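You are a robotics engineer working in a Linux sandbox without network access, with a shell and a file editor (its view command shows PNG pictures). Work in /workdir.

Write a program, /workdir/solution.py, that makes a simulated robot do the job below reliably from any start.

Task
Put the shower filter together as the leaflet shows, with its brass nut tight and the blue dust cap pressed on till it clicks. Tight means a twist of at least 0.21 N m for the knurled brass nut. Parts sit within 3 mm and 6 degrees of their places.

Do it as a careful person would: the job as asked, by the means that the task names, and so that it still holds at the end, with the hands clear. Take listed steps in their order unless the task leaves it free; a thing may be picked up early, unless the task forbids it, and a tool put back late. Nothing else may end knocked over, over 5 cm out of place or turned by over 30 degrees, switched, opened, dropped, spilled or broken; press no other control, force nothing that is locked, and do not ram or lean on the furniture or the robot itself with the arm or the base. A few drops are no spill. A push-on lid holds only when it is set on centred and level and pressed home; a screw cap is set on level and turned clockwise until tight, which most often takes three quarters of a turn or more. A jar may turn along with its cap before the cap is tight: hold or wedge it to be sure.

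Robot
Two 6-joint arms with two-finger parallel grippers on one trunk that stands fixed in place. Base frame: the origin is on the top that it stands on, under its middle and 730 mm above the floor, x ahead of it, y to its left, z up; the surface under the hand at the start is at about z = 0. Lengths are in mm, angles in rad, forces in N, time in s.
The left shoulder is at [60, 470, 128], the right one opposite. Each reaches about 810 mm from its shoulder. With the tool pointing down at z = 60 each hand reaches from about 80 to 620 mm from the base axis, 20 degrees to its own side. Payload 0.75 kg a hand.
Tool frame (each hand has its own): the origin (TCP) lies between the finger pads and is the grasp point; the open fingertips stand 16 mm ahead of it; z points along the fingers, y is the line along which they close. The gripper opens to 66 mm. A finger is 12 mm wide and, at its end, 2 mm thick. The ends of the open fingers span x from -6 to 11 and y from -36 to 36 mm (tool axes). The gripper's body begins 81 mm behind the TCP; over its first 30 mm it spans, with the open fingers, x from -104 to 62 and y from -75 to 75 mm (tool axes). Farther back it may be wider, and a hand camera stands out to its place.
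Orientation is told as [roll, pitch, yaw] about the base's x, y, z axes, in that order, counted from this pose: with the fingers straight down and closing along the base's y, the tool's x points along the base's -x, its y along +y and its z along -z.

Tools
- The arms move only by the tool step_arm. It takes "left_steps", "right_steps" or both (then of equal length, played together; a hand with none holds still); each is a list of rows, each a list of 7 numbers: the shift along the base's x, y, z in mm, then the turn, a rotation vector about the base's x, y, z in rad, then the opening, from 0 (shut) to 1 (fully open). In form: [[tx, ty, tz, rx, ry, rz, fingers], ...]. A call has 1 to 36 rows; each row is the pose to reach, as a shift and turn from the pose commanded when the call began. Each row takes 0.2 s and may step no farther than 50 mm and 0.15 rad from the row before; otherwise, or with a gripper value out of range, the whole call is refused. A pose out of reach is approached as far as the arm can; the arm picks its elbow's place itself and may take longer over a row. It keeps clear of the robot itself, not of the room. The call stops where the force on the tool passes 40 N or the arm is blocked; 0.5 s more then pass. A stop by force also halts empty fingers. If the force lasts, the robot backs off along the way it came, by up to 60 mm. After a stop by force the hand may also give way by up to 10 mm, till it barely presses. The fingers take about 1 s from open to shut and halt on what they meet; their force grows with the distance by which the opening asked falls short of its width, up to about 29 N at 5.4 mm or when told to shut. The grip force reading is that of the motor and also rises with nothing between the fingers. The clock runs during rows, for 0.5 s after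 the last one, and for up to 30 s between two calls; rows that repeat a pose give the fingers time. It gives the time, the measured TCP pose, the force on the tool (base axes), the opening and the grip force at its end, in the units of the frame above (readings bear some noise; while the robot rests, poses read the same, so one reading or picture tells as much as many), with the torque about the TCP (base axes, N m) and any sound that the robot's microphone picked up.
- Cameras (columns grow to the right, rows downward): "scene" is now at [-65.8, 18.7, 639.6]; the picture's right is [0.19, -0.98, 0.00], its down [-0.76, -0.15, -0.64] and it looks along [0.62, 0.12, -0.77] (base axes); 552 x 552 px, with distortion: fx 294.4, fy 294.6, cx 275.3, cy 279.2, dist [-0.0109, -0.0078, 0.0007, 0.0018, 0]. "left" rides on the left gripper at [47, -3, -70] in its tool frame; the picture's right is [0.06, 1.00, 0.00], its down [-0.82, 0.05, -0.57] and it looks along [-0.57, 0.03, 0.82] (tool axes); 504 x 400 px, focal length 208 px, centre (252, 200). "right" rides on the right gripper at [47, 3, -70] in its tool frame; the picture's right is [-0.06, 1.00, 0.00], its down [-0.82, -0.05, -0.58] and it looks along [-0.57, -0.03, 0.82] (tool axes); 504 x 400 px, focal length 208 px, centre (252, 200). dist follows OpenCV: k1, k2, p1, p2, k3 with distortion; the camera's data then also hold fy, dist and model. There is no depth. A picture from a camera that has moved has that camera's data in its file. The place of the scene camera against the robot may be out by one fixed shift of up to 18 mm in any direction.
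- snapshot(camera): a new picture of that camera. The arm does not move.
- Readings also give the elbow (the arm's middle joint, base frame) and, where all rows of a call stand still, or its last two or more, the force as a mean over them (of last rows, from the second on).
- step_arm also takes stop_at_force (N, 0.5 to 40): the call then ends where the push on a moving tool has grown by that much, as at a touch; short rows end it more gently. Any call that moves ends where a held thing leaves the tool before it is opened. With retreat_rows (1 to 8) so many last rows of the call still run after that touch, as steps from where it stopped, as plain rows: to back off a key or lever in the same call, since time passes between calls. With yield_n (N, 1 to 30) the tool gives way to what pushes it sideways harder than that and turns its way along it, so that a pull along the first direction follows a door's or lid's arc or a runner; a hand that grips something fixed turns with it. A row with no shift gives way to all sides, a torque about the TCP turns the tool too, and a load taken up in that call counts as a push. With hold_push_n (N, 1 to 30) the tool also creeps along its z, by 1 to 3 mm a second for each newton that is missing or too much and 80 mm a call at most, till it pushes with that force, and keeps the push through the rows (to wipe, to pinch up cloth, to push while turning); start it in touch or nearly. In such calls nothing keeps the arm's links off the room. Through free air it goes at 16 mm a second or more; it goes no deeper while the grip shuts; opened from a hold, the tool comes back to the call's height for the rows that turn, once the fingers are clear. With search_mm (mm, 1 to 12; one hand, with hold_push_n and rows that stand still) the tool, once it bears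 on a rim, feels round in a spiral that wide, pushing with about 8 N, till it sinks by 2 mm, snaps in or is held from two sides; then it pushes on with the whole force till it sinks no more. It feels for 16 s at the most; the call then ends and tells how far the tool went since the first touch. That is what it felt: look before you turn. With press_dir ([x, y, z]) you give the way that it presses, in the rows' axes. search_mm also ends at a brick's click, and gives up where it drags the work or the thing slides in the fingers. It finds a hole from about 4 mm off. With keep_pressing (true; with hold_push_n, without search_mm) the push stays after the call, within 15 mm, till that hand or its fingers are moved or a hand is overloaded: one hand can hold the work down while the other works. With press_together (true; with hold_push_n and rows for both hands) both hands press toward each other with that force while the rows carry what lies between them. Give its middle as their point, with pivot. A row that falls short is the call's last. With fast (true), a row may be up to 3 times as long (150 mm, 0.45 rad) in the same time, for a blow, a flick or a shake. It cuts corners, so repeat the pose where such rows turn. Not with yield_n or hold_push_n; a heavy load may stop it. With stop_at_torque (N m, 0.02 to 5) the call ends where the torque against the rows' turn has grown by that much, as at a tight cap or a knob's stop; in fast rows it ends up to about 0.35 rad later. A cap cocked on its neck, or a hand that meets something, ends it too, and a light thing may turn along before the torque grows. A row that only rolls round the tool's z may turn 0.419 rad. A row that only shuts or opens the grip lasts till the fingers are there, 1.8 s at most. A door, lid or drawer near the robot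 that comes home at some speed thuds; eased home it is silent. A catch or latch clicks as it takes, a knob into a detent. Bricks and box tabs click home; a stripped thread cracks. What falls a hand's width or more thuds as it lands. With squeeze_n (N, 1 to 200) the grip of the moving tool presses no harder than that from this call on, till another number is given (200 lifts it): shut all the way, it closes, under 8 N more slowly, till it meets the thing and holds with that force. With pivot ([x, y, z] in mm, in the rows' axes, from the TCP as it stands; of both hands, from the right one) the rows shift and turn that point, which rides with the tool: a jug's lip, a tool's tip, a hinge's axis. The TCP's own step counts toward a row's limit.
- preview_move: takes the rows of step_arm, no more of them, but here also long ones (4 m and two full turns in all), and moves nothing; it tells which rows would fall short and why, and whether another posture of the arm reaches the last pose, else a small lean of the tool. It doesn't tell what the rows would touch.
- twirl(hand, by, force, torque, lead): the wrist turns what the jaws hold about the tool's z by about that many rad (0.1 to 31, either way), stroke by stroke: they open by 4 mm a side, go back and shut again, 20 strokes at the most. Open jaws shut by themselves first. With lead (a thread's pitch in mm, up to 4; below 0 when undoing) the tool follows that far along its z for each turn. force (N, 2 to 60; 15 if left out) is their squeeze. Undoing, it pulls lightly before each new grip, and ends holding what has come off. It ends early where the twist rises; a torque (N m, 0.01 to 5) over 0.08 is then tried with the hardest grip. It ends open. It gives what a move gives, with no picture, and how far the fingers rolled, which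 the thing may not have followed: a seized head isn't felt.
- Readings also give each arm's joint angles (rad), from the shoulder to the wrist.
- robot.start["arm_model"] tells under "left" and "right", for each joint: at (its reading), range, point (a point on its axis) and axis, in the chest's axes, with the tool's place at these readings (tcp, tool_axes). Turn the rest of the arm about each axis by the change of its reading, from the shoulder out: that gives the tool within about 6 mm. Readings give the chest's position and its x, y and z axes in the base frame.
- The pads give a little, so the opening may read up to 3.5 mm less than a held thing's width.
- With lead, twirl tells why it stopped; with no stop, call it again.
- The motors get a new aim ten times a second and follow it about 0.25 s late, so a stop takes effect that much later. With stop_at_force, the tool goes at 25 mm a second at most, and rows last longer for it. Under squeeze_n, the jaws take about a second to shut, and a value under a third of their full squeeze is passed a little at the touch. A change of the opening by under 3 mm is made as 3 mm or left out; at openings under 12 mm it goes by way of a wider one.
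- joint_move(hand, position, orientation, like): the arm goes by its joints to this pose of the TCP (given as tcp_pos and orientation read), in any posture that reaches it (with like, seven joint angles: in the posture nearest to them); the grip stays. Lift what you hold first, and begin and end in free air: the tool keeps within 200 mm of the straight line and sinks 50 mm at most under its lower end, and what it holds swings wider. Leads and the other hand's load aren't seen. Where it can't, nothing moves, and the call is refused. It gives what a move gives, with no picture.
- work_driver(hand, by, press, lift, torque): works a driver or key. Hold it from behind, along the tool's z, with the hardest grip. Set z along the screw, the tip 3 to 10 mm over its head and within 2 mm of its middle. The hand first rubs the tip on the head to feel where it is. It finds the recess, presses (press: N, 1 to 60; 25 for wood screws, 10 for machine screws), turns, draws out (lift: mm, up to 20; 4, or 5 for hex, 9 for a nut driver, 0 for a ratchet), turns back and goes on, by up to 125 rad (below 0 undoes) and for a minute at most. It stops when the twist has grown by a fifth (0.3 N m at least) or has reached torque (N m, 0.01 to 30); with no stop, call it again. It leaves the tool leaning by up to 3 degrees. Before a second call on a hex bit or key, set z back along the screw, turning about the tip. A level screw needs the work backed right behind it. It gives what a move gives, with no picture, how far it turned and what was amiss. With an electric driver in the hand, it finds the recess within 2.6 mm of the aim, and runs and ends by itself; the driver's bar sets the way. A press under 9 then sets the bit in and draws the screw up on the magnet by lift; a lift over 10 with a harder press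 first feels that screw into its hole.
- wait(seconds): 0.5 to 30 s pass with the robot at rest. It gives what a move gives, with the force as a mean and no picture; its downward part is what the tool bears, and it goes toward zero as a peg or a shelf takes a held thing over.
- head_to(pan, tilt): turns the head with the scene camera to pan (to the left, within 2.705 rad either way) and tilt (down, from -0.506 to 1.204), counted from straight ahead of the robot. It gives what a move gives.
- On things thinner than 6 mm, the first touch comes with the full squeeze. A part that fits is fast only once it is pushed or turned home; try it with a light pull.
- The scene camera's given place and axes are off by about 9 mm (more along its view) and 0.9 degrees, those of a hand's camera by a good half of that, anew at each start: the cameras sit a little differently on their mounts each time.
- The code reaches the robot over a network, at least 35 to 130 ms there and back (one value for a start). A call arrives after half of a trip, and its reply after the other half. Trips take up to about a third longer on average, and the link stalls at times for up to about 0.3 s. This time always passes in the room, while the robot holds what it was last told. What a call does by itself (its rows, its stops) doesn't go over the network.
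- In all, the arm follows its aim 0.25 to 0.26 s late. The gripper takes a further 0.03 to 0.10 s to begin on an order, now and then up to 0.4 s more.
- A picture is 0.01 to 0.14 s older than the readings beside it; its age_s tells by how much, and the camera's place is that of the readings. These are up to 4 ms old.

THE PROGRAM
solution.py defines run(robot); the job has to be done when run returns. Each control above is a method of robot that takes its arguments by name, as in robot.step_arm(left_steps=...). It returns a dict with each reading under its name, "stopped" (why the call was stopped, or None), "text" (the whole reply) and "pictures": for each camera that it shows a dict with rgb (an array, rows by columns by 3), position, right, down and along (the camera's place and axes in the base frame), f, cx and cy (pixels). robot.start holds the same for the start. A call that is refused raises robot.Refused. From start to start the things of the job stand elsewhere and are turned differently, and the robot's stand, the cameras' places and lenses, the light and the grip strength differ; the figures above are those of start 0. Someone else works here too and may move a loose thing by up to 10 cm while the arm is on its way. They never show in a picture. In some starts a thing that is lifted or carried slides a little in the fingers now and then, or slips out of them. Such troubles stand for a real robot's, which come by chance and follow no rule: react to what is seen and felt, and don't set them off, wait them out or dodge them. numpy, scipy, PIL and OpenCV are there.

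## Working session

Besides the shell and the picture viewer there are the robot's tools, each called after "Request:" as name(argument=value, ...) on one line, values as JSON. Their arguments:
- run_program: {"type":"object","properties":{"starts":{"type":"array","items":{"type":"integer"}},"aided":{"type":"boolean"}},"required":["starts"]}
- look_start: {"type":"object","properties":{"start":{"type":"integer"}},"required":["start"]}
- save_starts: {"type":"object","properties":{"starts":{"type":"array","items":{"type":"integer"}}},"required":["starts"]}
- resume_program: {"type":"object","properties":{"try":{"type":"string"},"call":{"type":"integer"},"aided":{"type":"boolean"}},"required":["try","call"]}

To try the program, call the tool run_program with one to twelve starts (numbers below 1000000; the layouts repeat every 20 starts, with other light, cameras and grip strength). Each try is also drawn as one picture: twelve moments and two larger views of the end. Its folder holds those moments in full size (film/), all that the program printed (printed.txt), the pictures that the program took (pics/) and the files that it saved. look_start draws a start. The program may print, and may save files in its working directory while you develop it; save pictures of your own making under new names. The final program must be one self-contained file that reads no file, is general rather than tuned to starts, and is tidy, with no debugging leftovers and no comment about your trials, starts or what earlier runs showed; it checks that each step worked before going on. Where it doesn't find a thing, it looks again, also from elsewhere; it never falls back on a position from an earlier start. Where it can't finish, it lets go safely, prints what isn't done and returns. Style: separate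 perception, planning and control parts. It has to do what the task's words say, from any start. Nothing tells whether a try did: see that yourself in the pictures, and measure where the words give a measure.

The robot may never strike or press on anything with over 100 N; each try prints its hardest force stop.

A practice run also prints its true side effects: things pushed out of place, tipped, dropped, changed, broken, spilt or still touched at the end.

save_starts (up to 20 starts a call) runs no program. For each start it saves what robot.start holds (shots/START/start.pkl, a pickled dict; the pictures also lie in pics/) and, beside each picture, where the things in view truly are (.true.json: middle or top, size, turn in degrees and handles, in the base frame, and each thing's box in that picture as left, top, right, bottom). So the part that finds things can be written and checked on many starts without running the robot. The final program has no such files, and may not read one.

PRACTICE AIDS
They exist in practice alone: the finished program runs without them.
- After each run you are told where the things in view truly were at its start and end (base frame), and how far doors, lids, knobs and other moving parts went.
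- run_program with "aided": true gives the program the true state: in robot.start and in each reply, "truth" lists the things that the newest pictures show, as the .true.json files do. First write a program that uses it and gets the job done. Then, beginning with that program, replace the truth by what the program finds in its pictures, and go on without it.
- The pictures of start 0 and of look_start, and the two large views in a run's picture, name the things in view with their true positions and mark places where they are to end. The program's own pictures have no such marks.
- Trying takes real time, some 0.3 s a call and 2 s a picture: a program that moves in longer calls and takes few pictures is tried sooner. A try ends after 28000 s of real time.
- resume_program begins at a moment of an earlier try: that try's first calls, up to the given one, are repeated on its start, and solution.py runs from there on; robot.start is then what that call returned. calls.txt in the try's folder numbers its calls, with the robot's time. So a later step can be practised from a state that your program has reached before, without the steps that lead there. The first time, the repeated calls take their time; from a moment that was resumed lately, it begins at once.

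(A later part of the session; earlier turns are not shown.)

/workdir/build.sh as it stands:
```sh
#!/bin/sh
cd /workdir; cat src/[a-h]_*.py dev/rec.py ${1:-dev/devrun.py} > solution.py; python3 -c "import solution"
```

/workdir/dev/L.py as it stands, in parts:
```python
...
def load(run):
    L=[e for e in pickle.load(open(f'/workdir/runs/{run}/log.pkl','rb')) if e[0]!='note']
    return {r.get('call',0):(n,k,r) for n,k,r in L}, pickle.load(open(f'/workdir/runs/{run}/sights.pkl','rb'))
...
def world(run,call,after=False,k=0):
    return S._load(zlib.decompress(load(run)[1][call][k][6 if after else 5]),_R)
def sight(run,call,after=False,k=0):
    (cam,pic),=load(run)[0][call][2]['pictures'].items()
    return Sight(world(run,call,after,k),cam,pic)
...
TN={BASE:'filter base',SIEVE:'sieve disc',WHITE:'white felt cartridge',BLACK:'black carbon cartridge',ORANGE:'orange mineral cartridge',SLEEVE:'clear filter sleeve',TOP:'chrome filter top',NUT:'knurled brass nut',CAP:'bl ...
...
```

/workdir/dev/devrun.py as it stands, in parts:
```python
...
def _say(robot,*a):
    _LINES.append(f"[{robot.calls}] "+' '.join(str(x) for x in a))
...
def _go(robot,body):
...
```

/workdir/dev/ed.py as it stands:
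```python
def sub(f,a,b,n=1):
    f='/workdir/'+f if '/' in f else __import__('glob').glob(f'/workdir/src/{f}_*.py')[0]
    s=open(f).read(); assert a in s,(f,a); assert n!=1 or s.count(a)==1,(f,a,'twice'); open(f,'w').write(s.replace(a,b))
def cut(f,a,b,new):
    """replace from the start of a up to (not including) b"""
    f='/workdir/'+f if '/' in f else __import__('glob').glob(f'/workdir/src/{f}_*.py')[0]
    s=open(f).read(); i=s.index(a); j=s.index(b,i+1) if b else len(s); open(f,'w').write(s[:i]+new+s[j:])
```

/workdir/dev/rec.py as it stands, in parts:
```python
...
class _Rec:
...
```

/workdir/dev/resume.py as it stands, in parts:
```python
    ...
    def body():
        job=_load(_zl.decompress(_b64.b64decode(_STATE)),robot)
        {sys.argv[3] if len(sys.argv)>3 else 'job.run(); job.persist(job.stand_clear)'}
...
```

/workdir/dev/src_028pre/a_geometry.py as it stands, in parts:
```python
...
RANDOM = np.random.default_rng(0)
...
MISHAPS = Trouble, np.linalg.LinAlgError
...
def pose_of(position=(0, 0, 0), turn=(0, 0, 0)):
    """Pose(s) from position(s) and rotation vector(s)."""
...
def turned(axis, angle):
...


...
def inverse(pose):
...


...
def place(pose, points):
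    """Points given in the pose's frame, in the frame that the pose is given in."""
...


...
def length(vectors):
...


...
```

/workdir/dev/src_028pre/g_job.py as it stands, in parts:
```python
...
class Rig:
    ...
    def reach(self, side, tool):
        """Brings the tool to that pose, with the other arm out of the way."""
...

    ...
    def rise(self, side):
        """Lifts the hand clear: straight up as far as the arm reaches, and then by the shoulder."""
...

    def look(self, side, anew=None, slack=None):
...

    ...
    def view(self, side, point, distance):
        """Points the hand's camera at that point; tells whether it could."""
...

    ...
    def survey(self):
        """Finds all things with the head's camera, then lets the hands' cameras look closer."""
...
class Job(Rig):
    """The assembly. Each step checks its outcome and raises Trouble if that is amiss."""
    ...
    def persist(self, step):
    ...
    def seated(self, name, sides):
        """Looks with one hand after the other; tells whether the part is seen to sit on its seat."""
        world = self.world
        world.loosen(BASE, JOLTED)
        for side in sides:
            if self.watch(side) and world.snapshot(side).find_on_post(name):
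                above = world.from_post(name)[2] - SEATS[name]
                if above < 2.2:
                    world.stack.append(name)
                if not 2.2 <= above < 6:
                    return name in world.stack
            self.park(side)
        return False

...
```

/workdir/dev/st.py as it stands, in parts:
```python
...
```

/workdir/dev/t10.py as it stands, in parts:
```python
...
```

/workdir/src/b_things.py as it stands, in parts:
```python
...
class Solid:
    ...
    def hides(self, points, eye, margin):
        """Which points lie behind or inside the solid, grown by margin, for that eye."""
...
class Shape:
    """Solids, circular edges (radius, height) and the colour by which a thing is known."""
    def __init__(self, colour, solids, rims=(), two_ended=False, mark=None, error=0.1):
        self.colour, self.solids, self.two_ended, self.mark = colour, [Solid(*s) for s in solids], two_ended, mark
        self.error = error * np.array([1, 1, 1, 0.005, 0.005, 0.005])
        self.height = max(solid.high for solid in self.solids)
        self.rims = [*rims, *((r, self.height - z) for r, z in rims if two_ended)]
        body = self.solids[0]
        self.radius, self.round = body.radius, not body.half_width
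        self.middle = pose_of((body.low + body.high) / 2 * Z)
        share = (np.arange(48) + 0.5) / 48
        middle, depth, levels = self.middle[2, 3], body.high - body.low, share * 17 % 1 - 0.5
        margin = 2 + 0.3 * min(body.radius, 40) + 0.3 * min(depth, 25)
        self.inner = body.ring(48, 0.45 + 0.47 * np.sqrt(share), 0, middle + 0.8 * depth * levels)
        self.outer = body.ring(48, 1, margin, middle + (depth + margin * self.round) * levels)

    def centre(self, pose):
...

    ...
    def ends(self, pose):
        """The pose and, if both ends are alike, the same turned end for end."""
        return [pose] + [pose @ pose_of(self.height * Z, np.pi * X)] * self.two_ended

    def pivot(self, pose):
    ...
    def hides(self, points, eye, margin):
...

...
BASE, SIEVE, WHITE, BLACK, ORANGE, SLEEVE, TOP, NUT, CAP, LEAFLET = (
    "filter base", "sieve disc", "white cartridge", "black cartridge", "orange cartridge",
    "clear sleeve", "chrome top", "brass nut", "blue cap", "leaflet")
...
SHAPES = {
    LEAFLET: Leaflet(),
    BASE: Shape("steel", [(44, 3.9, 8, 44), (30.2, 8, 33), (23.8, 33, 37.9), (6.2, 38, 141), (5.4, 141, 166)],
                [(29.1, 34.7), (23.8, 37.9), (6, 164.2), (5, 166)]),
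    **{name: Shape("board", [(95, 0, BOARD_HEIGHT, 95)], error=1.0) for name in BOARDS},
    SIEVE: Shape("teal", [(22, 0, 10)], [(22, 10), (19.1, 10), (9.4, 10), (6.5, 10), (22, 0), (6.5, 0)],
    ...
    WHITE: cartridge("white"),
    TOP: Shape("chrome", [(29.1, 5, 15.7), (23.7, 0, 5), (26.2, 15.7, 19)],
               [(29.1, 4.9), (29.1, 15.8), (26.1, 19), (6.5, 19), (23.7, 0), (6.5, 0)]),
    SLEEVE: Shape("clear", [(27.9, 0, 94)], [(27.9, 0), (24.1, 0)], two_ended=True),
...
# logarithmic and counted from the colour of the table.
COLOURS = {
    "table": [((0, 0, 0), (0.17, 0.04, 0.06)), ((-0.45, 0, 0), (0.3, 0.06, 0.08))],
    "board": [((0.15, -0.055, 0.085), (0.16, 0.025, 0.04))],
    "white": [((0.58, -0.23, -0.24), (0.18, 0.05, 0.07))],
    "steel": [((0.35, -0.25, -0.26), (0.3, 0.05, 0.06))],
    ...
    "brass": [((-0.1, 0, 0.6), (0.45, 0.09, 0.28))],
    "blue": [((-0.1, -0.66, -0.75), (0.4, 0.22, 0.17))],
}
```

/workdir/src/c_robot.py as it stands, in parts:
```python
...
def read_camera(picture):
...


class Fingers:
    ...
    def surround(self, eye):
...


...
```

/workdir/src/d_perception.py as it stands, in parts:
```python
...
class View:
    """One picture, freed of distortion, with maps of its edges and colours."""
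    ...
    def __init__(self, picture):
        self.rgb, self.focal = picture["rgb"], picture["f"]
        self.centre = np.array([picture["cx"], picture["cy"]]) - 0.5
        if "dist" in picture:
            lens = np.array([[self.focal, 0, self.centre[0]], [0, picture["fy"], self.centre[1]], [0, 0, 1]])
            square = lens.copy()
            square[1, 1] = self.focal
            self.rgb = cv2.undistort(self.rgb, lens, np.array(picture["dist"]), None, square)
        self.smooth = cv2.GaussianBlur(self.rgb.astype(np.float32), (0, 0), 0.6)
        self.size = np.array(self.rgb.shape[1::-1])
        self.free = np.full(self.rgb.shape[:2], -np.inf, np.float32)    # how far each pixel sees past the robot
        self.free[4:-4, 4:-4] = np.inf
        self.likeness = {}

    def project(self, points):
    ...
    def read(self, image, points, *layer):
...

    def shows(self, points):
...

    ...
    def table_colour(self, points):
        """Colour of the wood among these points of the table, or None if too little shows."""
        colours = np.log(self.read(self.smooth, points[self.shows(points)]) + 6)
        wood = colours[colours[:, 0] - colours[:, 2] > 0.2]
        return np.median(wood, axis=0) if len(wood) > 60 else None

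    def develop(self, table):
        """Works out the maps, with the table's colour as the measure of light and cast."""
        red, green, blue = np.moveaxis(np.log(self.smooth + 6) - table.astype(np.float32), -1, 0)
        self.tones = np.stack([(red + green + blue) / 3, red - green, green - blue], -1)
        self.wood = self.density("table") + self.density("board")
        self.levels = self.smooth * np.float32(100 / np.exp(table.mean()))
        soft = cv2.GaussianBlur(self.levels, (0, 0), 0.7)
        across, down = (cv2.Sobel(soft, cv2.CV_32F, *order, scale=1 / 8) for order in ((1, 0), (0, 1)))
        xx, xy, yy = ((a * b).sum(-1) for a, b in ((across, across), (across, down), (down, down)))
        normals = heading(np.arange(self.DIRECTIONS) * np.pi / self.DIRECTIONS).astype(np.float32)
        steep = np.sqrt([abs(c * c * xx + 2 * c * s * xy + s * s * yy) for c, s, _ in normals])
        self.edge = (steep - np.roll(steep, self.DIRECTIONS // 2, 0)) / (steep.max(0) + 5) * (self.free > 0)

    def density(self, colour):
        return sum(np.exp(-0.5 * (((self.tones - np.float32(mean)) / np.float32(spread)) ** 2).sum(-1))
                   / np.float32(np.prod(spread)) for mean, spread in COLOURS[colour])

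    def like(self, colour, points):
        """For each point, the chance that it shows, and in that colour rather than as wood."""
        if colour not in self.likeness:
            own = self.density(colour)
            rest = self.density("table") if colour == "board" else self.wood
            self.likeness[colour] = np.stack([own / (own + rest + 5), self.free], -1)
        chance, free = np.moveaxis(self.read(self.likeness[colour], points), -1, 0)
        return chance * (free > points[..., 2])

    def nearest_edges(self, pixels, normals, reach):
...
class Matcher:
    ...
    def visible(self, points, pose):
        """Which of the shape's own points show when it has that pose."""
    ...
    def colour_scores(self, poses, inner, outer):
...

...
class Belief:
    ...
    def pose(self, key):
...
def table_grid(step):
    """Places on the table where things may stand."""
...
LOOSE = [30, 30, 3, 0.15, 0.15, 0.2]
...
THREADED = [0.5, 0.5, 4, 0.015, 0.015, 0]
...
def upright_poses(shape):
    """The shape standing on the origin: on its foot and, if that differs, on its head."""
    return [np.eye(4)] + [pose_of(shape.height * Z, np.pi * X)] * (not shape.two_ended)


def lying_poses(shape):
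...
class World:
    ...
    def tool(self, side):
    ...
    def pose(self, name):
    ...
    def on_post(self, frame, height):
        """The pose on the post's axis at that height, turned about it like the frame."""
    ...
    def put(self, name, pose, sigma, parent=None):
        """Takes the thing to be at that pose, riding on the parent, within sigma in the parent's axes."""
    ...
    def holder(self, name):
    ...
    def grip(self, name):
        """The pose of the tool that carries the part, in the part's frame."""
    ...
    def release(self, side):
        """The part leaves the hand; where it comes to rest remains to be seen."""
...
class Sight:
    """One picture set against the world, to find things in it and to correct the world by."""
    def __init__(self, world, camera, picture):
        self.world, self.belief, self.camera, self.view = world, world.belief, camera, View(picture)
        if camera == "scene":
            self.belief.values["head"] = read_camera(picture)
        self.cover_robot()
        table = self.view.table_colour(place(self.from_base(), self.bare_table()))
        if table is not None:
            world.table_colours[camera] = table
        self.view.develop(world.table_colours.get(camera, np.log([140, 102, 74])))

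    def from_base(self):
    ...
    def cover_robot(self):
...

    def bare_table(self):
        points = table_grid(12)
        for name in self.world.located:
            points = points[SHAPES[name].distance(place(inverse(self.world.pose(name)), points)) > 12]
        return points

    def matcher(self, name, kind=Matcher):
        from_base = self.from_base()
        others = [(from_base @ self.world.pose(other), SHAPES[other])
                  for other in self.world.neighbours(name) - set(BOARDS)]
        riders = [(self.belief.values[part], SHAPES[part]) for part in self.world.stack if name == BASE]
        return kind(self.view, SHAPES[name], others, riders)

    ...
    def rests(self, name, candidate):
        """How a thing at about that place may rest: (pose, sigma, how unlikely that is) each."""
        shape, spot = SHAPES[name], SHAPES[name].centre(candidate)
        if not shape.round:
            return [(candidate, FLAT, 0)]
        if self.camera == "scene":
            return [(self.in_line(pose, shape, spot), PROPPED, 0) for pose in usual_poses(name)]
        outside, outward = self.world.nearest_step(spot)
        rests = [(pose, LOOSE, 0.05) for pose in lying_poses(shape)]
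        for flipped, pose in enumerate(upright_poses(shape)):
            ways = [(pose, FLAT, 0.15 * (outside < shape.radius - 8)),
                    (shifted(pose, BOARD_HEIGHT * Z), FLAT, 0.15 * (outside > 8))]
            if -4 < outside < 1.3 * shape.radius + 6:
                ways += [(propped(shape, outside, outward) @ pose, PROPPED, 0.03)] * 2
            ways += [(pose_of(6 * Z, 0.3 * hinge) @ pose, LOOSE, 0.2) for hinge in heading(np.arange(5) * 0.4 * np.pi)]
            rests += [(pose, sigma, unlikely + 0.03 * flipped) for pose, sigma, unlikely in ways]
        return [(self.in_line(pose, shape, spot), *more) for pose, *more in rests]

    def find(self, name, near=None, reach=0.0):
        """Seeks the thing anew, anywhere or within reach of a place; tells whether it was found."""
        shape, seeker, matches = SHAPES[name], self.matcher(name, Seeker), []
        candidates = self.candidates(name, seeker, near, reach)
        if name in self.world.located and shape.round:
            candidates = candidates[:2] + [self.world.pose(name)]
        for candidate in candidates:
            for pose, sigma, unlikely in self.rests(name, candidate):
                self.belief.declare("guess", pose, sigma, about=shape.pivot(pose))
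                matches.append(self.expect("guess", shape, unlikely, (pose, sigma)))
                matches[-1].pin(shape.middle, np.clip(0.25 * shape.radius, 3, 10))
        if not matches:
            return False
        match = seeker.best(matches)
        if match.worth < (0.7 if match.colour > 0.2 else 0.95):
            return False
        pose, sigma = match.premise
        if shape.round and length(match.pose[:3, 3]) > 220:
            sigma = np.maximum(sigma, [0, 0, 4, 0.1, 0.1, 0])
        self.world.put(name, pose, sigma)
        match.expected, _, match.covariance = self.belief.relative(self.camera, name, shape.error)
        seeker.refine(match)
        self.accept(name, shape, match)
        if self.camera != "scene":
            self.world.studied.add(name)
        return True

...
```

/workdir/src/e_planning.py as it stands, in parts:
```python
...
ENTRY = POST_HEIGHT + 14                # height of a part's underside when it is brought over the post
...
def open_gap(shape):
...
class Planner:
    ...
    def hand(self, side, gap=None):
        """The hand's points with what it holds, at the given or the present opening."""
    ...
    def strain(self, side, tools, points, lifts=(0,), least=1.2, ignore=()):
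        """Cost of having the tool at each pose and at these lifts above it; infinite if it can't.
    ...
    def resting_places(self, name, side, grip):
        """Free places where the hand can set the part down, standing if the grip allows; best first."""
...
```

View /tmp/s.png

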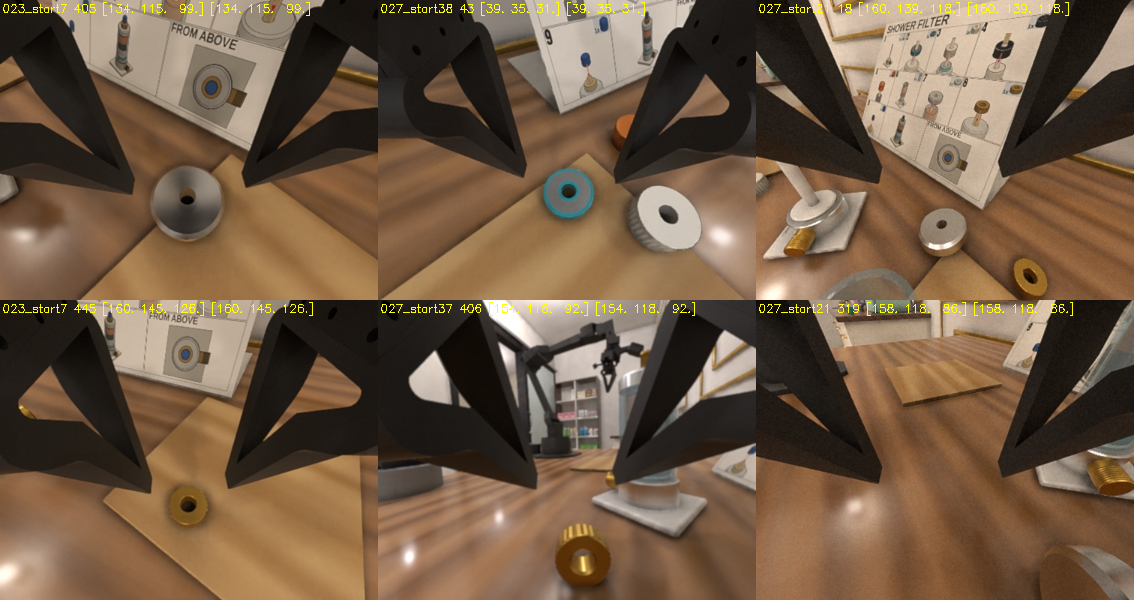

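```bash
cd /workdir/dev; cat > tc.py <<'E'
from st import *
import glob
def improved(s,reach):
    w=s.world; pts=table_grid(12); eye=w.pose(s.camera)[:3,3]
    if s.camera!='scene': pts=pts[length(pts-eye)<reach]
    for n in w.located:
        back=inverse(w.pose(n)); pts=pts[~SHAPES[n].hides(place(back,pts),place(back,eye)[0],10)]
    P=place(s.from_base(),pts); P=P[s.view.shows(P)]
    col=np.log(s.view.read(s.view.smooth,P)+6); wood=col[(col[:,0]-col[:,2]>0.3)]
    return np.median(wood,0) if len(wood)>40 else None
out=[]
runs=[d[8:] for p in ('027_*','025_*','023_*') for d in sorted(glob.glob(f'../runs/{p}'))][int(sys.argv[1])::2]
for run in runs:
    C,Sg=load(run); hist={}
    for k in sorted(Sg):
        e=Sg[k][-1]; i=len(Sg[k])-1
        s=sight(run,k,True,i); old=s.world.table_colours.get(s.camera); new=improved(s,450)
        if new is not None: hist.setdefault(s.camera,[]).append(new)
        med=np.median(hist[s.camera],0) if s.camera in hist else old
        if new is None: new=med
        names=e[4] if isinstance(e[4],set) else {x[2][0] for x in Sg[k] if x[4]}
        names=[n for n in names if n in TN and n not in s.world.stack and n in s.world.located]
        if not names or old is None: continue
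        res={n:[] for n in names}
        for t in (old,new,med,(new+med)/2):
            v=s.view; red,green,blue=np.moveaxis(np.log(v.smooth+6)-t.astype(np.float32),-1,0)
            v.tones=np.stack([(red+green+blue)/3,red-green,green-blue],-1); v.wood=v.density('table')+v.density('board'); v.likeness={}
            for n in names:
                M=s.matcher(n); pose=s.from_base()@s.world.pose(n); cl=[c[M.visible(c,pose)] for c in (SHAPES[n].inner,SHAPES[n].surround(inverse(pose)[:3,3]))]
                res[n].append([x[0] for x in M.colour_scores(pose[None],*cl)] if len(cl[0])>20 else [np.nan]*2)
        out+=[(run,k,s.camera,n,bool(s.world.holder(n)),np.array(r),old-med,new-med) for n,r in res.items()]
pickle.dump(out,open(f'/tmp/tc{sys.argv[1]}.pkl','wb'))
E
time (timeout 560 ./py tc.py 0 & timeout 560 ./py tc.py 1; wait); cat > /tmp/a.py <<'E'
from L import *
O=pickle.load(open('/tmp/tc0.pkl','rb'))+pickle.load(open('/tmp/tc1.pkl','rb'))
for n in TN:
    v=np.array([o[5] for o in O if o[3]==n and not o[4] and o[2]!='scene' and np.isfinite(o[5]).all()])
    print(n,len(v),'inside p1',np.percentile(v[...,0],1,0),'p10',np.percentile(v[...,0],10,0),'contrast mean',v[...,1].mean(0))
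for i in (6,7): d=np.array([o[i] for o in O]); print(np.percentile(np.c_[d.mean(1),d[:,0]-d[:,2]],[0,1,10,90,99,100],axis=0).T)
E
./py /tmp/a.py
```

```text
filter base 2592 inside p1 [0.48 0.54 0.59 0.58] p10 [0.76 0.77 0.79 0.78] contrast mean [0.87 0.88 0.88 0.88]
sieve disc 223 inside p1 [0.07 0.45 0.39 0.42] p10 [0.86 0.88 0.9  0.89] contrast mean [0.85 0.86 0.86 0.86]
white cartridge 297 inside p1 [0.   0.29 0.38 0.3 ] p10 [0.55 0.58 0.64 0.62] contrast mean [0.8  0.83 0.84 0.84]
black cartridge 244 inside p1 [0.02 0.02 0.03 0.02] p10 [0.9  0.91 0.92 0.91] contrast mean [0.93 0.93 0.93 0.93]
orange cartridge 594 inside p1 [0.28 0.35 0.42 0.4 ] p10 [0.54 0.57 0.61 0.59] contrast mean [0.78 0.81 0.82 0.82]
clear sleeve 181 inside p1 [0.33 0.5  0.48 0.49] p10 [0.76 0.86 0.84 0.85] contrast mean [0.91 0.92 0.92 0.92]
chrome top 633 inside p1 [0.56 0.63 0.64 0.64] p10 [0.73 0.77 0.77 0.77] contrast mean [0.85 0.86 0.85 0.86]
brass nut 425 inside p1 [0.11 0.11 0.11 0.11] p10 [0.23 0.23 0.22 0.22] contrast mean [0.62 0.65 0.65 0.65]
blue cap 232 inside p1 [0.17 0.32 0.4  0.37] p10 [0.52 0.58 0.69 0.64] contrast mean [0.78 0.8  0.83 0.82]
[[-1.09 -0.16 -0.06  0.14  0.25  0.41]
 [-0.46 -0.17 -0.09  0.02  0.06  0.13]]
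[[-0.29 -0.16 -0.07  0.09  0.19  0.33]
 [-0.18 -0.14 -0.06  0.03  0.08  0.12]]
real	9m1.154s
user	17m18.998s
sys	0m4.015s
```

```bash
cd /workdir/dev; cat > /tmp/e.py <<'E'
from ed import *
sub('b','''    TOP: Shape("chrome", [(29.1, 5, 15.7), (23.7, 0, 5), (26.2, 15.7, 19)],
               [(29.1, 4.9), (29.1, 15.8), (26.1, 19), (6.5, 19), (23.7, 0), (6.5, 0)]),''',
'''    TOP: Shape("chrome", [(29.1, 5, 15.7), (22, 0, 1.6), (23.5, 1.6, 5), (26.2, 15.7, 19)],
               [(29.1, 4.9), (29.1, 15.8), (26.1, 19), (6.5, 19), (23.5, 1.6), (22, 0), (7.7, 0)]),''')
sub('b','''    "white": [((0.58''','''    "grey": [((0.1, -0.24, -0.25), (0.6, 0.05, 0.06))],
    "white": [((0.58''')
sub('b','''(0.4, 0.22, 0.17))],
}
''','''(0.4, 0.22, 0.17))],
}

# What a colour has to be told from, where that isn't just the two woods.
WOODS = "table", "board"
RIVALS = {"board": ["table"], "teal": [*WOODS, "grey"]}
''')
sub('d','''        self.likeness = {}
''','''        self.densities, self.likeness = {}, {}
''')
sub('d','''        wood = colours[colours[:, 0] - colours[:, 2] > 0.2]
        return np.median(wood, axis=0) if len(wood) > 60 else None''','''        wood = colours[colours[:, 0] - colours[:, 2] > 0.3]
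        return np.median(wood, axis=0) if len(wood) > 40 else None''')
sub('d','''        self.wood = self.density("table") + self.density("board")
''','')
cut('d','    def density(self, colour):','        chance, free =','''    def density(self, colour):
        if colour not in self.densities:
            self.densities[colour] = sum(
                np.exp(-0.5 * (((self.tones - np.float32(mean)) / np.float32(spread)) ** 2).sum(-1))
                / np.float32(np.prod(spread)) for mean, spread in COLOURS[colour])
        return self.densities[colour]

    def like(self, colour, points):
        """For each point, the chance that it shows, and in that colour rather than a rival."""
        if colour not in self.likeness:
            own, rest = self.density(colour), sum(map(self.density, RIVALS.get(colour, WOODS)))
            self.likeness[colour] = np.stack([own / (own + rest + 5), self.free], -1)
''')
sub('d','''        table = self.view.table_colour(place(self.from_base(), self.bare_table()))
        if table is not None:
            world.table_colours[camera] = table
        self.view.develop(world.table_colours.get(camera, np.log([140, 102, 74])))
''','''        table, earlier = self.view.table_colour(self.bare_table()), world.table_colours.setdefault(camera, [])
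        if table is not None:
            earlier.append(table)
        self.view.develop(np.median(earlier or [USUAL_TABLE], axis=0))
''')
cut('d','    def bare_table(self):','    def matcher(','''    def bare_table(self):
        """Points of the table, in the camera's frame, that are near it and that no thing hides."""
        points, from_base = table_grid(12), self.from_base()
        points = place(from_base, points)
        points = points[length(points) < (1200 if self.camera == "scene" else 450)]
        for name in self.world.located:
            back = inverse(from_base @ self.world.pose(name))
            points = points[~SHAPES[name].hides(place(back, points), back[:3, 3], 10)]
        return points

''')
sub('d','''        points, from_base = table_grid(12), self.from_base()
        points = place(from_base, points)
''','''        from_base = self.from_base()
        points = place(from_base, table_grid(12))
''')
sub('b','''COLOURS = {
''','''USUAL_TABLE = np.log([140, 102, 74])
COLOURS = {
''')
sub('d','rests = [(pose, LOOSE, 0.05) for pose in lying_poses(shape)]','rests = [(pose, LOOSE, 0) for pose in lying_poses(shape)]')
sub('d','(0.7 if match.colour > 0.2 else 0.95)','(0.75 if match.colour > 0.2 else 1.1)')
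E
./py /tmp/e.py; cd ..; ./build.sh; cd dev; cat >> L.py <<'E'
_world=world
def world(run,call,after=False,k=0):
    w=_world(run,call,after,k)
    if any(not isinstance(v,list) for v in w.table_colours.values()): w.table_colours={c:list(v) for c,v in _tables(run,call).items()}
    return w
@functools.lru_cache(3)
def _alltables(run):
    out=[]
    for k in sorted(load(run)[1])[:40]:
        w=_world(run,k); w.table_colours={}
        (cam,pic),=load(run)[0][k][2]['pictures'].items()
        v=Sight.__new__(Sight); v.world,v.belief,v.camera,v.view=w,w.belief,cam,View(pic)
        if cam=='scene': w.belief.values['head']=read_camera(pic)
        v.cover_robot(); out.append((k,cam,v.view.table_colour(v.bare_table())))
    return out
def _tables(run,call):
    d={}
    for k,c,t in _alltables(run):
        if k<call and t is not None: d.setdefault(c,[]).append(t)
    return d
E
(./py t9.py '027_*,025_*,023_*' 0 & ./py t9.py '027_*,025_*,023_*' 1; wait) > /tmp/t9.log 2>&1 &
sleep 570; cat /tmp/t9.log
```

```text
(no output)
```

```bash
cd /workdir/dev; sleep 45; cat /tmp/t9.log; ./py t10.py; for f in ../runs/02[3567]_*/trace.txt; do grep -B2 "slipped out" $f | grep -v "^--" | awk -v f=$(basename $(dirname $f)) '{a[NR%3]=$0} /slipped/{ if (a[(NR-1)%3] !~ /DROP/) print f, substr(a[(NR-2)%3],1,50), "|", substr(a[(NR-1)%3],1,40), "|", substr($0,1,32)}'; done
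```

```text
Counter({('', ''): 904, ('none', 'none'): 100, ('far', 'none'): 21, ('tilt', ''): 14, ('far', 'far'): 10, ('far', ''): 7, ('tilt', 'tilt'): 3, ('', 'far'): 1, ('', 'tilt'): 1, ('tilt', 'far'): 1})
23 12 116 l orange cartridge true 0 old (58, 88) new None 0 0.91 0.0 0.78
23 4 3 s orange cartridge true 0 old (29, 2) new (31, 2) 744 1.46 0.9 0.9
25 20 16 r clear sleeve true 10 old (224, 72) new None 0 0.54 0.86 0.63
25 30 210 l clear sleeve true 90 old (234, 0) new None 0 0.67 0.89 0.36
25 30 213 l clear sleeve true 90 old (241, 0) new None 0 0.73 0.56 0.46
25 30 218 l clear sleeve true 90 old (239, 1) new None 0 0.68 0.61 0.43
25 30 221 l clear sleeve true 90 old (223, 85) new None 0 0.32 0.36 0.56
25 33 24 l sieve disc true 0 old (110, 94) new None 0 0.96 0.0 0.82
25 34 183 l clear sleeve true 90 old (296, 92) new None 0 0.74 0.65 0.58
27 20 51 l sieve disc true 90 old (796, 90) new None 0 0.52 0.08 0.48
27 20 54 r sieve disc true 90 old (826, 82) new None 0 0.79 0.07 0.83
27 20 57 r sieve disc true 90 old (834, 98) new None 0 1.04 0.0 0.84
27 20 61 r sieve disc true 90 old (819, 86) new None 0 0.99 0.06 0.86
27 20 65 r sieve disc true 90 old (831, 100) new None 0 1.03 0.0 0.84
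27 20 77 l sieve disc true 90 old (318, 92) new None 0 0 0 0
27 20 80 r sieve disc true 90 old (412, 103) new None 0 1.06 0.06 0.86
27 20 89 l sieve disc true 90 old (322, 89) new None 0 0 0 0
27 20 92 r sieve disc true 90 old (446, 104) new None 0 1.05 0.03 0.87
27 20 105 l sieve disc true 90 old (321, 39) new None 0 0 0 0
27 20 108 r sieve disc true 90 old (414, 106) new None 0 1.02 0.0 0.86
27 24 31 s sieve disc true 15 old (129, 3) new None 0 -0.1 0.14 0.41
27 24 35 l sieve disc true 15 old (142, 3) new None 0 0 0 0
27 30 210 l orange cartridge true 0 old (9, 0) new (8, 16) 135 1.4 0.98 0.71
27 30 558 r blue cap true 90 old (11, 0) new (11, 0) 210 1.16 0.86 0.5
27 30 576 r blue cap true 90 old (10, 0) new (9, 0) 216 1.18 0.84 0.46
27 30 611 l blue cap true 90 old (7, 2) new (7, 1) 223 1.1 0.85 0.43
27 36 239 r clear sleeve true 0 old (22, 23) new (37, 96) 166 0.79 0.85 0.35
scene black cartridge 41 min [1.   0.75 0.47] median [1.57 0.96 0.94]
scene blue cap 37 min [1.09 0.78 0.75] median [1.46 0.85 0.87]
scene brass nut 37 min [0.89 0.56 0.74] median [1.42 0.88 0.9 ]
scene chrome top 39 min [1.11 0.78 0.62] median [1.48 0.99 0.72]
scene clear sleeve 37 min [1.16 0.83 0.68] median [1.26 1.   0.77]
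scene filter base 36 min [1.12 0.87 0.73] median [1.32 0.91 0.85]
scene orange cartridge 42 min [1.17 0.89 0.67] median [1.48 0.93 0.88]
scene sieve disc 41 min [1.05 0.9  0.53] median [1.28 0.96 0.65]
scene white cartridge 36 min [1.45 0.9  0.75] median [1.65 0.96 0.91]
hand black cartridge 81 min [1.31 0.95 0.61] median [1.56 0.98 0.88]
hand blue cap 81 min [1.02 0.56 0.34] median [1.46 0.92 0.73]
hand brass nut 55 min [0.9  0.39 0.61] median [1.46 0.9  0.85]
hand chrome top 65 min [1.1  0.66 0.6 ] median [1.55 0.99 0.85]
hand clear sleeve 68 min [1.11 0.36 0.61] median [1.31 0.98 0.83]
hand orange cartridge 62 min [1.31 0.59 0.55] median [1.53 0.96 0.84]
hand sieve disc 105 min [1.27 0.43 0.71] median [1.45 0.6  0.9 ]
hand white cartridge 62 min [1.47 0.84 0.81] median [1.69 0.98 0.88]
023_start16 [368] > mount orange cartridge | [368] > fetch orange cartridge | [381] TROUBLE the orange cartrid
025_start26 [135]    fetch left 41.4 lean 3 grip [ 3.2 -0.1 19 | [135] > thread orange cartridge left | [136] TROUBLE the orange cartrid
025_start29 [184]    study True | [189]    slack orange cartridge | [192] TROUBLE the orange cartrid
025_start30 [143]    fetch left 42.0 lean 2 grip [ 4.  -0.1 20 | [143] > thread orange cartridge left | [144] TROUBLE the orange cartrid
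025_start30 [203]    fetch left 55.3 lean 21 grip [-1.  -0.1 8 | [203] > thread clear sleeve left | [204] TROUBLE the clear sleeve s
025_start34 [176]    fetch right 55.2 lean 21 grip [-1.2  0.3  | [176] > thread clear sleeve right | [177] TROUBLE the clear sleeve s
027_start27 [402]    fetch right 29.1 lean 2 grip [ 1.7 -0.1 1 | [402] > thread brass nut right | [403] TROUBLE the brass nut slip
027_start30 [120] > mount black cartridge | [120] > fetch black cartridge | [130] TROUBLE the black cartridg
027_start37 [357] > mount brass nut | [357] > fetch brass nut | [373] TROUBLE the brass nut slip
```

```bash
cd /workdir/dev; cat > /tmp/e.py <<'E'
from ed import *
sub('d','if match.worth < (0.75 if match.colour > 0.2 else 1.1):','if match.worth < 0.8 or match.colour < 0.25:')
sub('b','''        return [pose] + [pose @ pose_of(self.height * Z, np.pi * X)] * self.two_ended
''','''        return [pose] + [pose @ self.upended] * self.two_ended
''')
sub('b','''        self.middle = pose_of((body.low + body.high) / 2 * Z)
''','''        self.middle, self.upended = pose_of((body.low + body.high) / 2 * Z), pose_of(self.height * Z, np.pi * X)
''')
sub('d','''[np.eye(4)] + [pose_of(shape.height * Z, np.pi * X)] * (not shape.two_ended)''','''[np.eye(4)] + [shape.upended] * (not shape.two_ended)''')
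sub('g','''                if above < 2.2:
                    world.stack.append(name)
''','''                if above < -5:      # a nut that is upside down slides past the thread
                    world.put(name, world.pose(name) @ SHAPES[name].upended, THREADED, BASE)
                elif above < 2.2:
                    world.stack.append(name)
''')
E
./py /tmp/e.py; cp devrun.py fliprun.py; cat >> fliprun.py <<'E'

def _flips(robot):
    job=Job(robot); w=job.world; job.survey()
    rng=np.random.default_rng(int(abs(sum(robot.start['left_tcp_pos']))*10))
    TN={SIEVE:'sieve disc',TOP:'chrome filter top',NUT:'knurled brass nut',CAP:'blue dust cap'}
    res=[]; left={}
    def thread(name,side,frame):
        job.reach(side,w.on_post(frame,ENTRY)@w.grip(name)); job.look(side)
        t=[t['tilt'] for n,k,r in robot.log[-2:] if r for t in r.get('truth',[]) if t['name']==TN[name]]
        res.append(f"{name[:3]}{left.get(name,'')}>{t[-1] if t else '?'}"); _say(robot,'RESULT',res[-1])
        pl=job.planner; grip=w.grip(name)
        spots=pl.resting_places(name,side,grip)[:,:3,3]
        spots=spots[(spots[:,0]>230)&(spots[:,0]<400)&(abs(spots[:,1])<330)]
        tools=np.array([pose_of(s+rng.uniform(60,110)*Z)@turned(Z,rng.uniform(0,6.3))@turned(Y,rng.choice([-1,1])*rng.uniform(1.1,2.2))@grip for s in spots[rng.integers(len(spots),size=400)]])
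        cost=pl.strain(side,tools,pl.hand(side,66),(0,40),8)+3*(1-np.clip(-(tools@inverse(grip))[:,2,2]+.7,0,1))
        job.reach(side,tools[cost.argmin()])
        _say(robot,'DROP',name,w.centre(name)); w.release(side); job.arms[side].grip(open_gap(SHAPES[name])); job.rise(side)
        job.robot.wait(seconds=1)
    job.thread=thread; job.seated=lambda *a:True
    fetch=job.fetch
    def f(name):
        side=fetch(name); left[name]=left.get(name,'')+'/%d'%np.degrees(np.arccos((w.tool(side)@inverse(w.grip(name)))[2,2])); return side
    job.fetch=f
    dead=set()
    for name in [NUT,SIEVE,CAP,NUT,SIEVE,TOP]*2+[NUT,SIEVE,CAP]:
        if name in dead: continue
        left.pop(name,None)
        try: job.persist(partial(job.mount,name))
        except MISHAPS: dead.add(name); res.append(name[:3]+'DEAD'); job.persist(job.stand_clear)
    print(*res)
def run(robot):
    robot=_Rec(robot)
    _go(robot,lambda:_flips(robot))
E
cd ..; ./build.sh dev/fliprun.py
```

```text
(no output)
```

Request:
run_program(starts=[0,6,8,13], aided=true)

```text
start 0: the program ran to its end; ended at 62 s after 22 calls; force stops 0; side effects: none; picture: runs/028_start0/film.png
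truly, at the start (base frame, mm): filter base middle [277.0, 132.0, 83.0], turned -42.0 degrees; sieve disc middle [346.0, 417.0, 13.0], turned -20.0 degrees; white felt cartridge middle [252.0, 271.0, 12.0], turned 4.0 degrees; black carbon cartridge middle [304.0, 503.0, 20.0], turned 168.0 degrees; orange mineral cartridge middle [372.0, 339.0, 20.0], turned 165.0 degrees; clear filter sleeve middle [438.0, -222.0, 51.0], turned 45.0 degrees; chrome filter top middle [391.0, -18.0, 18.0], turned -18.0 degrees; knurled brass nut middle [259.0, -46.0, 14.0], turned -64.0 degrees; blue dust cap middle [318.0, -247.0, 8.0], turned -60.0 degrees; housing board middle [338.0, -113.0, 4.0], turned -81.0 degrees; cartridge board middle [324.0, 420.0, 4.0], turned -103.0 degrees; shower filter leaflet middle [586.0, 103.0, 133.0], turned -97.0 degrees
truly, at the end (base frame, mm): filter base middle [277.0, 132.0, 83.0], turned -42.0 degrees; sieve disc middle [346.0, 417.0, 13.0], turned -20.0 degrees; white felt cartridge middle [252.0, 271.0, 12.0], turned 4.0 degrees; black carbon cartridge middle [304.0, 503.0, 20.0], turned 168.0 degrees; orange mineral cartridge middle [372.0, 339.0, 20.0], turned 165.0 degrees; clear filter sleeve middle [438.0, -222.0, 51.0], turned 45.0 degrees; chrome filter top middle [391.0, -18.0, 18.0], turned -18.0 degrees; knurled brass nut middle [259.0, -46.0, 14.0], turned -64.0 degrees; blue dust cap middle [318.0, -247.0, 8.0], turned -60.0 degrees; housing board middle [338.0, -113.0, 4.0], turned -81.0 degrees; cartridge board middle [324.0, 420.0, 4.0], turned -103.0 degrees; shower filter leaflet middle [586.0, 103.0, 133.0], turned -97.0 degrees
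()[-1 if x in (NUT,CAP,TOP,SLEEVE) else 0] for x in a if isinstance(x,str))}_{robot.calls}",self)
             ~~~~~~~~~~^^^^^^^^^^^^^^^^^^^^^^^^^^^^^^^^^^^^^^^^^^^^^^^^^^^^^^^^^^^^^^^^^^^^^^^^^^^^^^^^^^^^^^^^^^^^^^^^^^^^^^^^^^^^^^^^^^^^^^^^^^^^^^^^^
  File "solution.py", line 2167, in keep
    self.states[label] = (self.calls, _dump(job))
                                      ~~~~~^^^^^
  File "solution.py", line 2178, in _dump
    f = _io.BytesIO(); P(f, 4).dump(job); return f.getvalue()
                       ~~~~~~~~~~~~^^^^^
AttributeError: Can't get local object '_flips.<locals>.thread'

cpu 15

start 6: the program ran to its end; ended at 90 s after 30 calls; force stops 0; side effects: none; picture: runs/028_start6/film.png
truly, at the start (base frame, mm): filter base middle [262.0, 56.0, 83.0], turned 61.0 degrees; sieve disc middle [283.0, 348.0, 13.0], turned -97.0 degrees; white felt cartridge middle [136.0, 230.0, 20.0], turned -7.0 degrees; black carbon cartridge middle [258.0, 411.0, 18.0], turned -140.0 degrees; orange mineral cartridge middle [331.0, 202.0, 17.0], turned 89.0 degrees; clear filter sleeve middle [347.0, -310.0, 55.0], turned 9.0 degrees; chrome filter top middle [280.0, -168.0, 18.0], turned 167.0 degrees; knurled brass nut middle [204.0, -196.0, 14.0], turned 63.0 degrees; blue dust cap middle [111.0, -250.0, 8.0], turned -6.0 degrees; shower filter leaflet middle [503.0, 42.0, 133.0], turned -90.0 degrees; housing board middle [264.0, -260.0, 4.0], turned -88.0 degrees; cartridge board middle [233.0, 309.0, 4.0], turned -97.0 degrees
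truly, at the end (base frame, mm): filter base middle [325.0, -22.0, 83.0], turned 59.0 degrees; sieve disc middle [283.0, 348.0, 13.0], turned -97.0 degrees; white felt cartridge middle [136.0, 230.0, 20.0], turned -7.0 degrees; black carbon cartridge middle [258.0, 411.0, 18.0], turned -140.0 degrees; orange mineral cartridge middle [331.0, 202.0, 17.0], turned 89.0 degrees; clear filter sleeve middle [347.0, -310.0, 55.0], turned 9.0 degrees; chrome filter top middle [280.0, -168.0, 18.0], turned 167.0 degrees; knurled brass nut middle [204.0, -196.0, 14.0], turned 63.0 degrees; blue dust cap middle [111.0, -250.0, 8.0], turned -6.0 degrees; cartridge board middle [233.0, 309.0, 4.0], turned -97.0 degrees; shower filter leaflet middle [503.0, 42.0, 133.0], turned -90.0 degrees; housing board middle [264.0, -260.0, 4.0], turned -88.0 degrees
()[-1 if x in (NUT,CAP,TOP,SLEEVE) else 0] for x in a if isinstance(x,str))}_{robot.calls}",self)
             ~~~~~~~~~~^^^^^^^^^^^^^^^^^^^^^^^^^^^^^^^^^^^^^^^^^^^^^^^^^^^^^^^^^^^^^^^^^^^^^^^^^^^^^^^^^^^^^^^^^^^^^^^^^^^^^^^^^^^^^^^^^^^^^^^^^^^^^^^^^
  File "solution.py", line 2167, in keep
    self.states[label] = (self.calls, _dump(job))
                                      ~~~~~^^^^^
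  File "solution.py", line 2178, in _dump
    f = _io.BytesIO(); P(f, 4).dump(job); return f.getvalue()
                       ~~~~~~~~~~~~^^^^^
AttributeError: Can't get local object '_flips.<locals>.thread'

cpu 16

start 8: the program ran to its end; ended at 62 s after 22 calls; force stops 0; side effects: none; picture: runs/028_start8/film.png
truly, at the start (base frame, mm): filter base middle [179.0, -6.0, 83.0], turned 13.0 degrees; sieve disc middle [226.0, 270.0, 13.0], turned -177.0 degrees; white felt cartridge middle [188.0, 184.0, 20.0], turned -58.0 degrees; black carbon cartridge middle [195.0, 366.0, 17.0], turned 101.0 degrees; orange mineral cartridge middle [73.0, 185.0, 16.0], turned -63.0 degrees; clear filter sleeve middle [63.0, -112.0, 51.0], turned -61.0 degrees; chrome filter top middle [254.0, -230.0, 18.0], turned -111.0 degrees; knurled brass nut middle [225.0, -350.0, 6.0], turned -159.0 degrees; blue dust cap middle [63.0, -342.0, 8.0], turned 37.0 degrees; shower filter leaflet middle [454.0, 44.0, 133.0], turned -87.0 degrees; housing board middle [188.0, -218.0, 4.0], turned -88.0 degrees; cartridge board middle [183.0, 255.0, 4.0], turned -86.0 degrees
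truly, at the end (base frame, mm): filter base middle [179.0, -6.0, 83.0], turned 13.0 degrees; sieve disc middle [226.0, 270.0, 13.0], turned -177.0 degrees; white felt cartridge middle [188.0, 184.0, 20.0], turned -58.0 degrees; black carbon cartridge middle [195.0, 366.0, 17.0], turned 101.0 degrees; orange mineral cartridge middle [73.0, 185.0, 16.0], turned -63.0 degrees; clear filter sleeve middle [63.0, -112.0, 51.0], turned -61.0 degrees; chrome filter top middle [254.0, -230.0, 18.0], turned -111.0 degrees; knurled brass nut middle [225.0, -350.0, 6.0], turned -159.0 degrees; blue dust cap middle [63.0, -342.0, 8.0], turned 37.0 degrees; housing board middle [188.0, -218.0, 4.0], turned -88.0 degrees; cartridge board middle [183.0, 255.0, 4.0], turned -86.0 degrees
()[-1 if x in (NUT,CAP,TOP,SLEEVE) else 0] for x in a if isinstance(x,str))}_{robot.calls}",self)
             ~~~~~~~~~~^^^^^^^^^^^^^^^^^^^^^^^^^^^^^^^^^^^^^^^^^^^^^^^^^^^^^^^^^^^^^^^^^^^^^^^^^^^^^^^^^^^^^^^^^^^^^^^^^^^^^^^^^^^^^^^^^^^^^^^^^^^^^^^^^
  File "solution.py", line 2167, in keep
    self.states[label] = (self.calls, _dump(job))
                                      ~~~~~^^^^^
  File "solution.py", line 2178, in _dump
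    f = _io.BytesIO(); P(f, 4).dump(job); return f.getvalue()
                       ~~~~~~~~~~~~^^^^^
AttributeError: Can't get local object '_flips.<locals>.thread'

cpu 16

start 13: the program ran to its end; ended at 56 s after 18 calls; force stops 0; side effects: none; picture: runs/028_start13/film.png
truly, at the start (base frame, mm): filter base middle [215.0, 108.0, 83.0], turned 60.0 degrees; sieve disc middle [325.0, 438.0, 12.0], turned 96.0 degrees; white felt cartridge middle [272.0, 237.0, 18.0], turned 28.0 degrees; black carbon cartridge middle [210.0, 389.0, 20.0], turned 115.0 degrees; orange mineral cartridge middle [184.0, 225.0, 12.0], turned -146.0 degrees; clear filter sleeve middle [257.0, -99.0, 55.0], turned -93.0 degrees; chrome filter top middle [369.0, -147.0, 18.0], turned 178.0 degrees; knurled brass nut middle [408.0, -237.0, 6.0], turned 164.0 degrees; blue dust cap middle [215.0, -269.0, 16.0], turned -176.0 degrees; shower filter leaflet middle [567.0, 117.0, 133.0], turned -91.0 degrees; housing board middle [285.0, -180.0, 4.0], turned -90.0 degrees; cartridge board middle [291.0, 341.0, 4.0], turned -91.0 degrees
truly, at the end (base frame, mm): filter base middle [215.0, 108.0, 83.0], turned 60.0 degrees; sieve disc middle [325.0, 438.0, 12.0], turned 96.0 degrees; white felt cartridge middle [272.0, 237.0, 18.0], turned 28.0 degrees; black carbon cartridge middle [210.0, 389.0, 20.0], turned 115.0 degrees; orange mineral cartridge middle [184.0, 225.0, 12.0], turned -146.0 degrees; clear filter sleeve middle [257.0, -99.0, 55.0], turned -93.0 degrees; chrome filter top middle [369.0, -147.0, 18.0], turned 178.0 degrees; knurled brass nut middle [408.0, -237.0, 6.0], turned 164.0 degrees; blue dust cap middle [215.0, -269.0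, 16.0], turned -176.0 degrees; housing board middle [285.0, -180.0, 4.0], turned -90.0 degrees; cartridge board middle [291.0, 341.0, 4.0], turned -91.0 degrees
()[-1 if x in (NUT,CAP,TOP,SLEEVE) else 0] for x in a if isinstance(x,str))}_{robot.calls}",self)
             ~~~~~~~~~~^^^^^^^^^^^^^^^^^^^^^^^^^^^^^^^^^^^^^^^^^^^^^^^^^^^^^^^^^^^^^^^^^^^^^^^^^^^^^^^^^^^^^^^^^^^^^^^^^^^^^^^^^^^^^^^^^^^^^^^^^^^^^^^^^
  File "solution.py", line 2167, in keep
    self.states[label] = (self.calls, _dump(job))
                                      ~~~~~^^^^^
  File "solution.py", line 2178, in _dump
    f = _io.BytesIO(); P(f, 4).dump(job); return f.getvalue()
                       ~~~~~~~~~~~~^^^^^
AttributeError: Can't get local object '_flips.<locals>.thread'

cpu 15
```

```bash
cd /workdir/dev; cp devrun.py fliprun.py; cat >> fliprun.py <<'E'

_TN={SIEVE:'sieve disc',TOP:'chrome filter top',NUT:'knurled brass nut',CAP:'blue dust cap'}
_RES=[];_LEFT={}
class _Flip(Job):
    def thread(job,name,side,frame):
        robot,w,rng=job.robot,job.world,RANDOM
        job.reach(side,w.on_post(frame,ENTRY)@w.grip(name)); job.look(side)
        t=[t['tilt'] for n,k,r in robot.log[-2:] if r and n!='note' for t in r.get('truth',[]) if t['name']==_TN[name]]
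        _RES.append(f"{name.split()[-1][:3]}{_LEFT.get(name,'')}>{t[-1] if t else '?'}"); _say(robot,'RESULT',_RES[-1])
        pl=job.planner; grip=w.grip(name)
        spots=pl.resting_places(name,side,grip)[:,:3,3]
        spots=spots[(spots[:,0]>200)&(spots[:,0]<400)&(abs(spots[:,1])<380)]
        tools=np.array([pose_of(s+rng.uniform(60,110)*Z)@turned(Z,rng.uniform(0,6.3))@turned(Y,rng.choice([-1,1])*rng.uniform(1.1,2.2))@grip for s in spots[rng.integers(len(spots),size=400)]])
        cost=pl.strain(side,tools,pl.hand(side,66),(0,40),8)+3*(1-np.clip(-(tools@inverse(grip))[:,2,2]+.7,0,1))
        job.reach(side,tools[cost.argmin()])
        _say(robot,'DROP',name,w.centre(name)); w.release(side); job.arms[side].grip(open_gap(SHAPES[name])); job.rise(side)
        job.robot.wait(seconds=1)
    def seated(job,*a): return True
    def fetch(job,name):
        w=job.world; side=Job.fetch(job,name)
        _LEFT[name]=_LEFT.get(name,'')+'/%d'%np.degrees(np.arccos((w.tool(side)@inverse(w.grip(name)))[2,2])); return side
def _flips(robot):
    job=_Flip(robot); job.persist(job.survey); dead=set()
    try:
      for name in [NUT,SIEVE,CAP,NUT,SIEVE,TOP]*2+[NUT,SIEVE,CAP]:
        if name in dead: continue
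        _LEFT.pop(name,None)
        try: job.persist(partial(job.mount,name))
        except MISHAPS: dead.add(name); _RES.append(name.split()[-1][:3]+'DEAD'); job.persist(job.stand_clear)
    finally: print(*_RES)
def run(robot):
    robot=_Rec(robot)
    _go(robot,lambda:_flips(robot))
E
cd ..; ./build.sh dev/fliprun.py; cat dev/rec.py | head -40
```

```text
# ---- development recorder ----
import pickle as _pk, io as _io, base64 as _b64, zlib as _zl
class _Rec:
    def __init__(self, robot):
        self._r = robot; self.Refused = robot.Refused; self.start = robot.start; self.calls = 0; self.states = {}; self.sights = {}
        self.log = [('start', {}, self._strip(robot.start))]
    def _strip(self, r):
        r = dict(r)
        r['pictures'] = {c: dict(p) for c, p in r.get('pictures', {}).items()}
        return r
    def __getattr__(self, name):
        if name.startswith('_'): raise AttributeError(name)
        f = getattr(self._r, name)
        def call(**kw):
            r = f(**kw)
            self.calls += 1
            self.log.append((name, kw, dict(self._strip(r), call=self.calls)))
            return r
        return call
    def note(self, *a):
        self.log.append(('note', a, None))
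    def keep(self, label, job):
        self.states[label] = (self.calls, _dump(job))
    def save(self):
        _pk.dump(self.log, open('log.pkl', 'wb'))
        _pk.dump(self.states, open('states.pkl', 'wb'))
        _pk.dump(self.sights, open('sights.pkl', 'wb'))
def _dump(job):
    class P(_pk.Pickler):
        def persistent_id(s, o):
            if isinstance(o, _Rec): return 'robot'
            if isinstance(o, dict) and 'stopped' in o and 'pictures' in o and o['pictures']: return 'reading'
            if isinstance(o, type) and globals().get(o.__name__) is o and o.__module__ == __name__: return 'class ' + o.__name__
    f = _io.BytesIO(); P(f, 4).dump(job); return f.getvalue()
def _load(data, robot):
    class U(_pk.Unpickler):
        def persistent_load(s, k): return robot if k == 'robot' else robot.start if k == 'reading' else globals()[k[6:]]
    return U(_io.BytesIO(data)).load()
```

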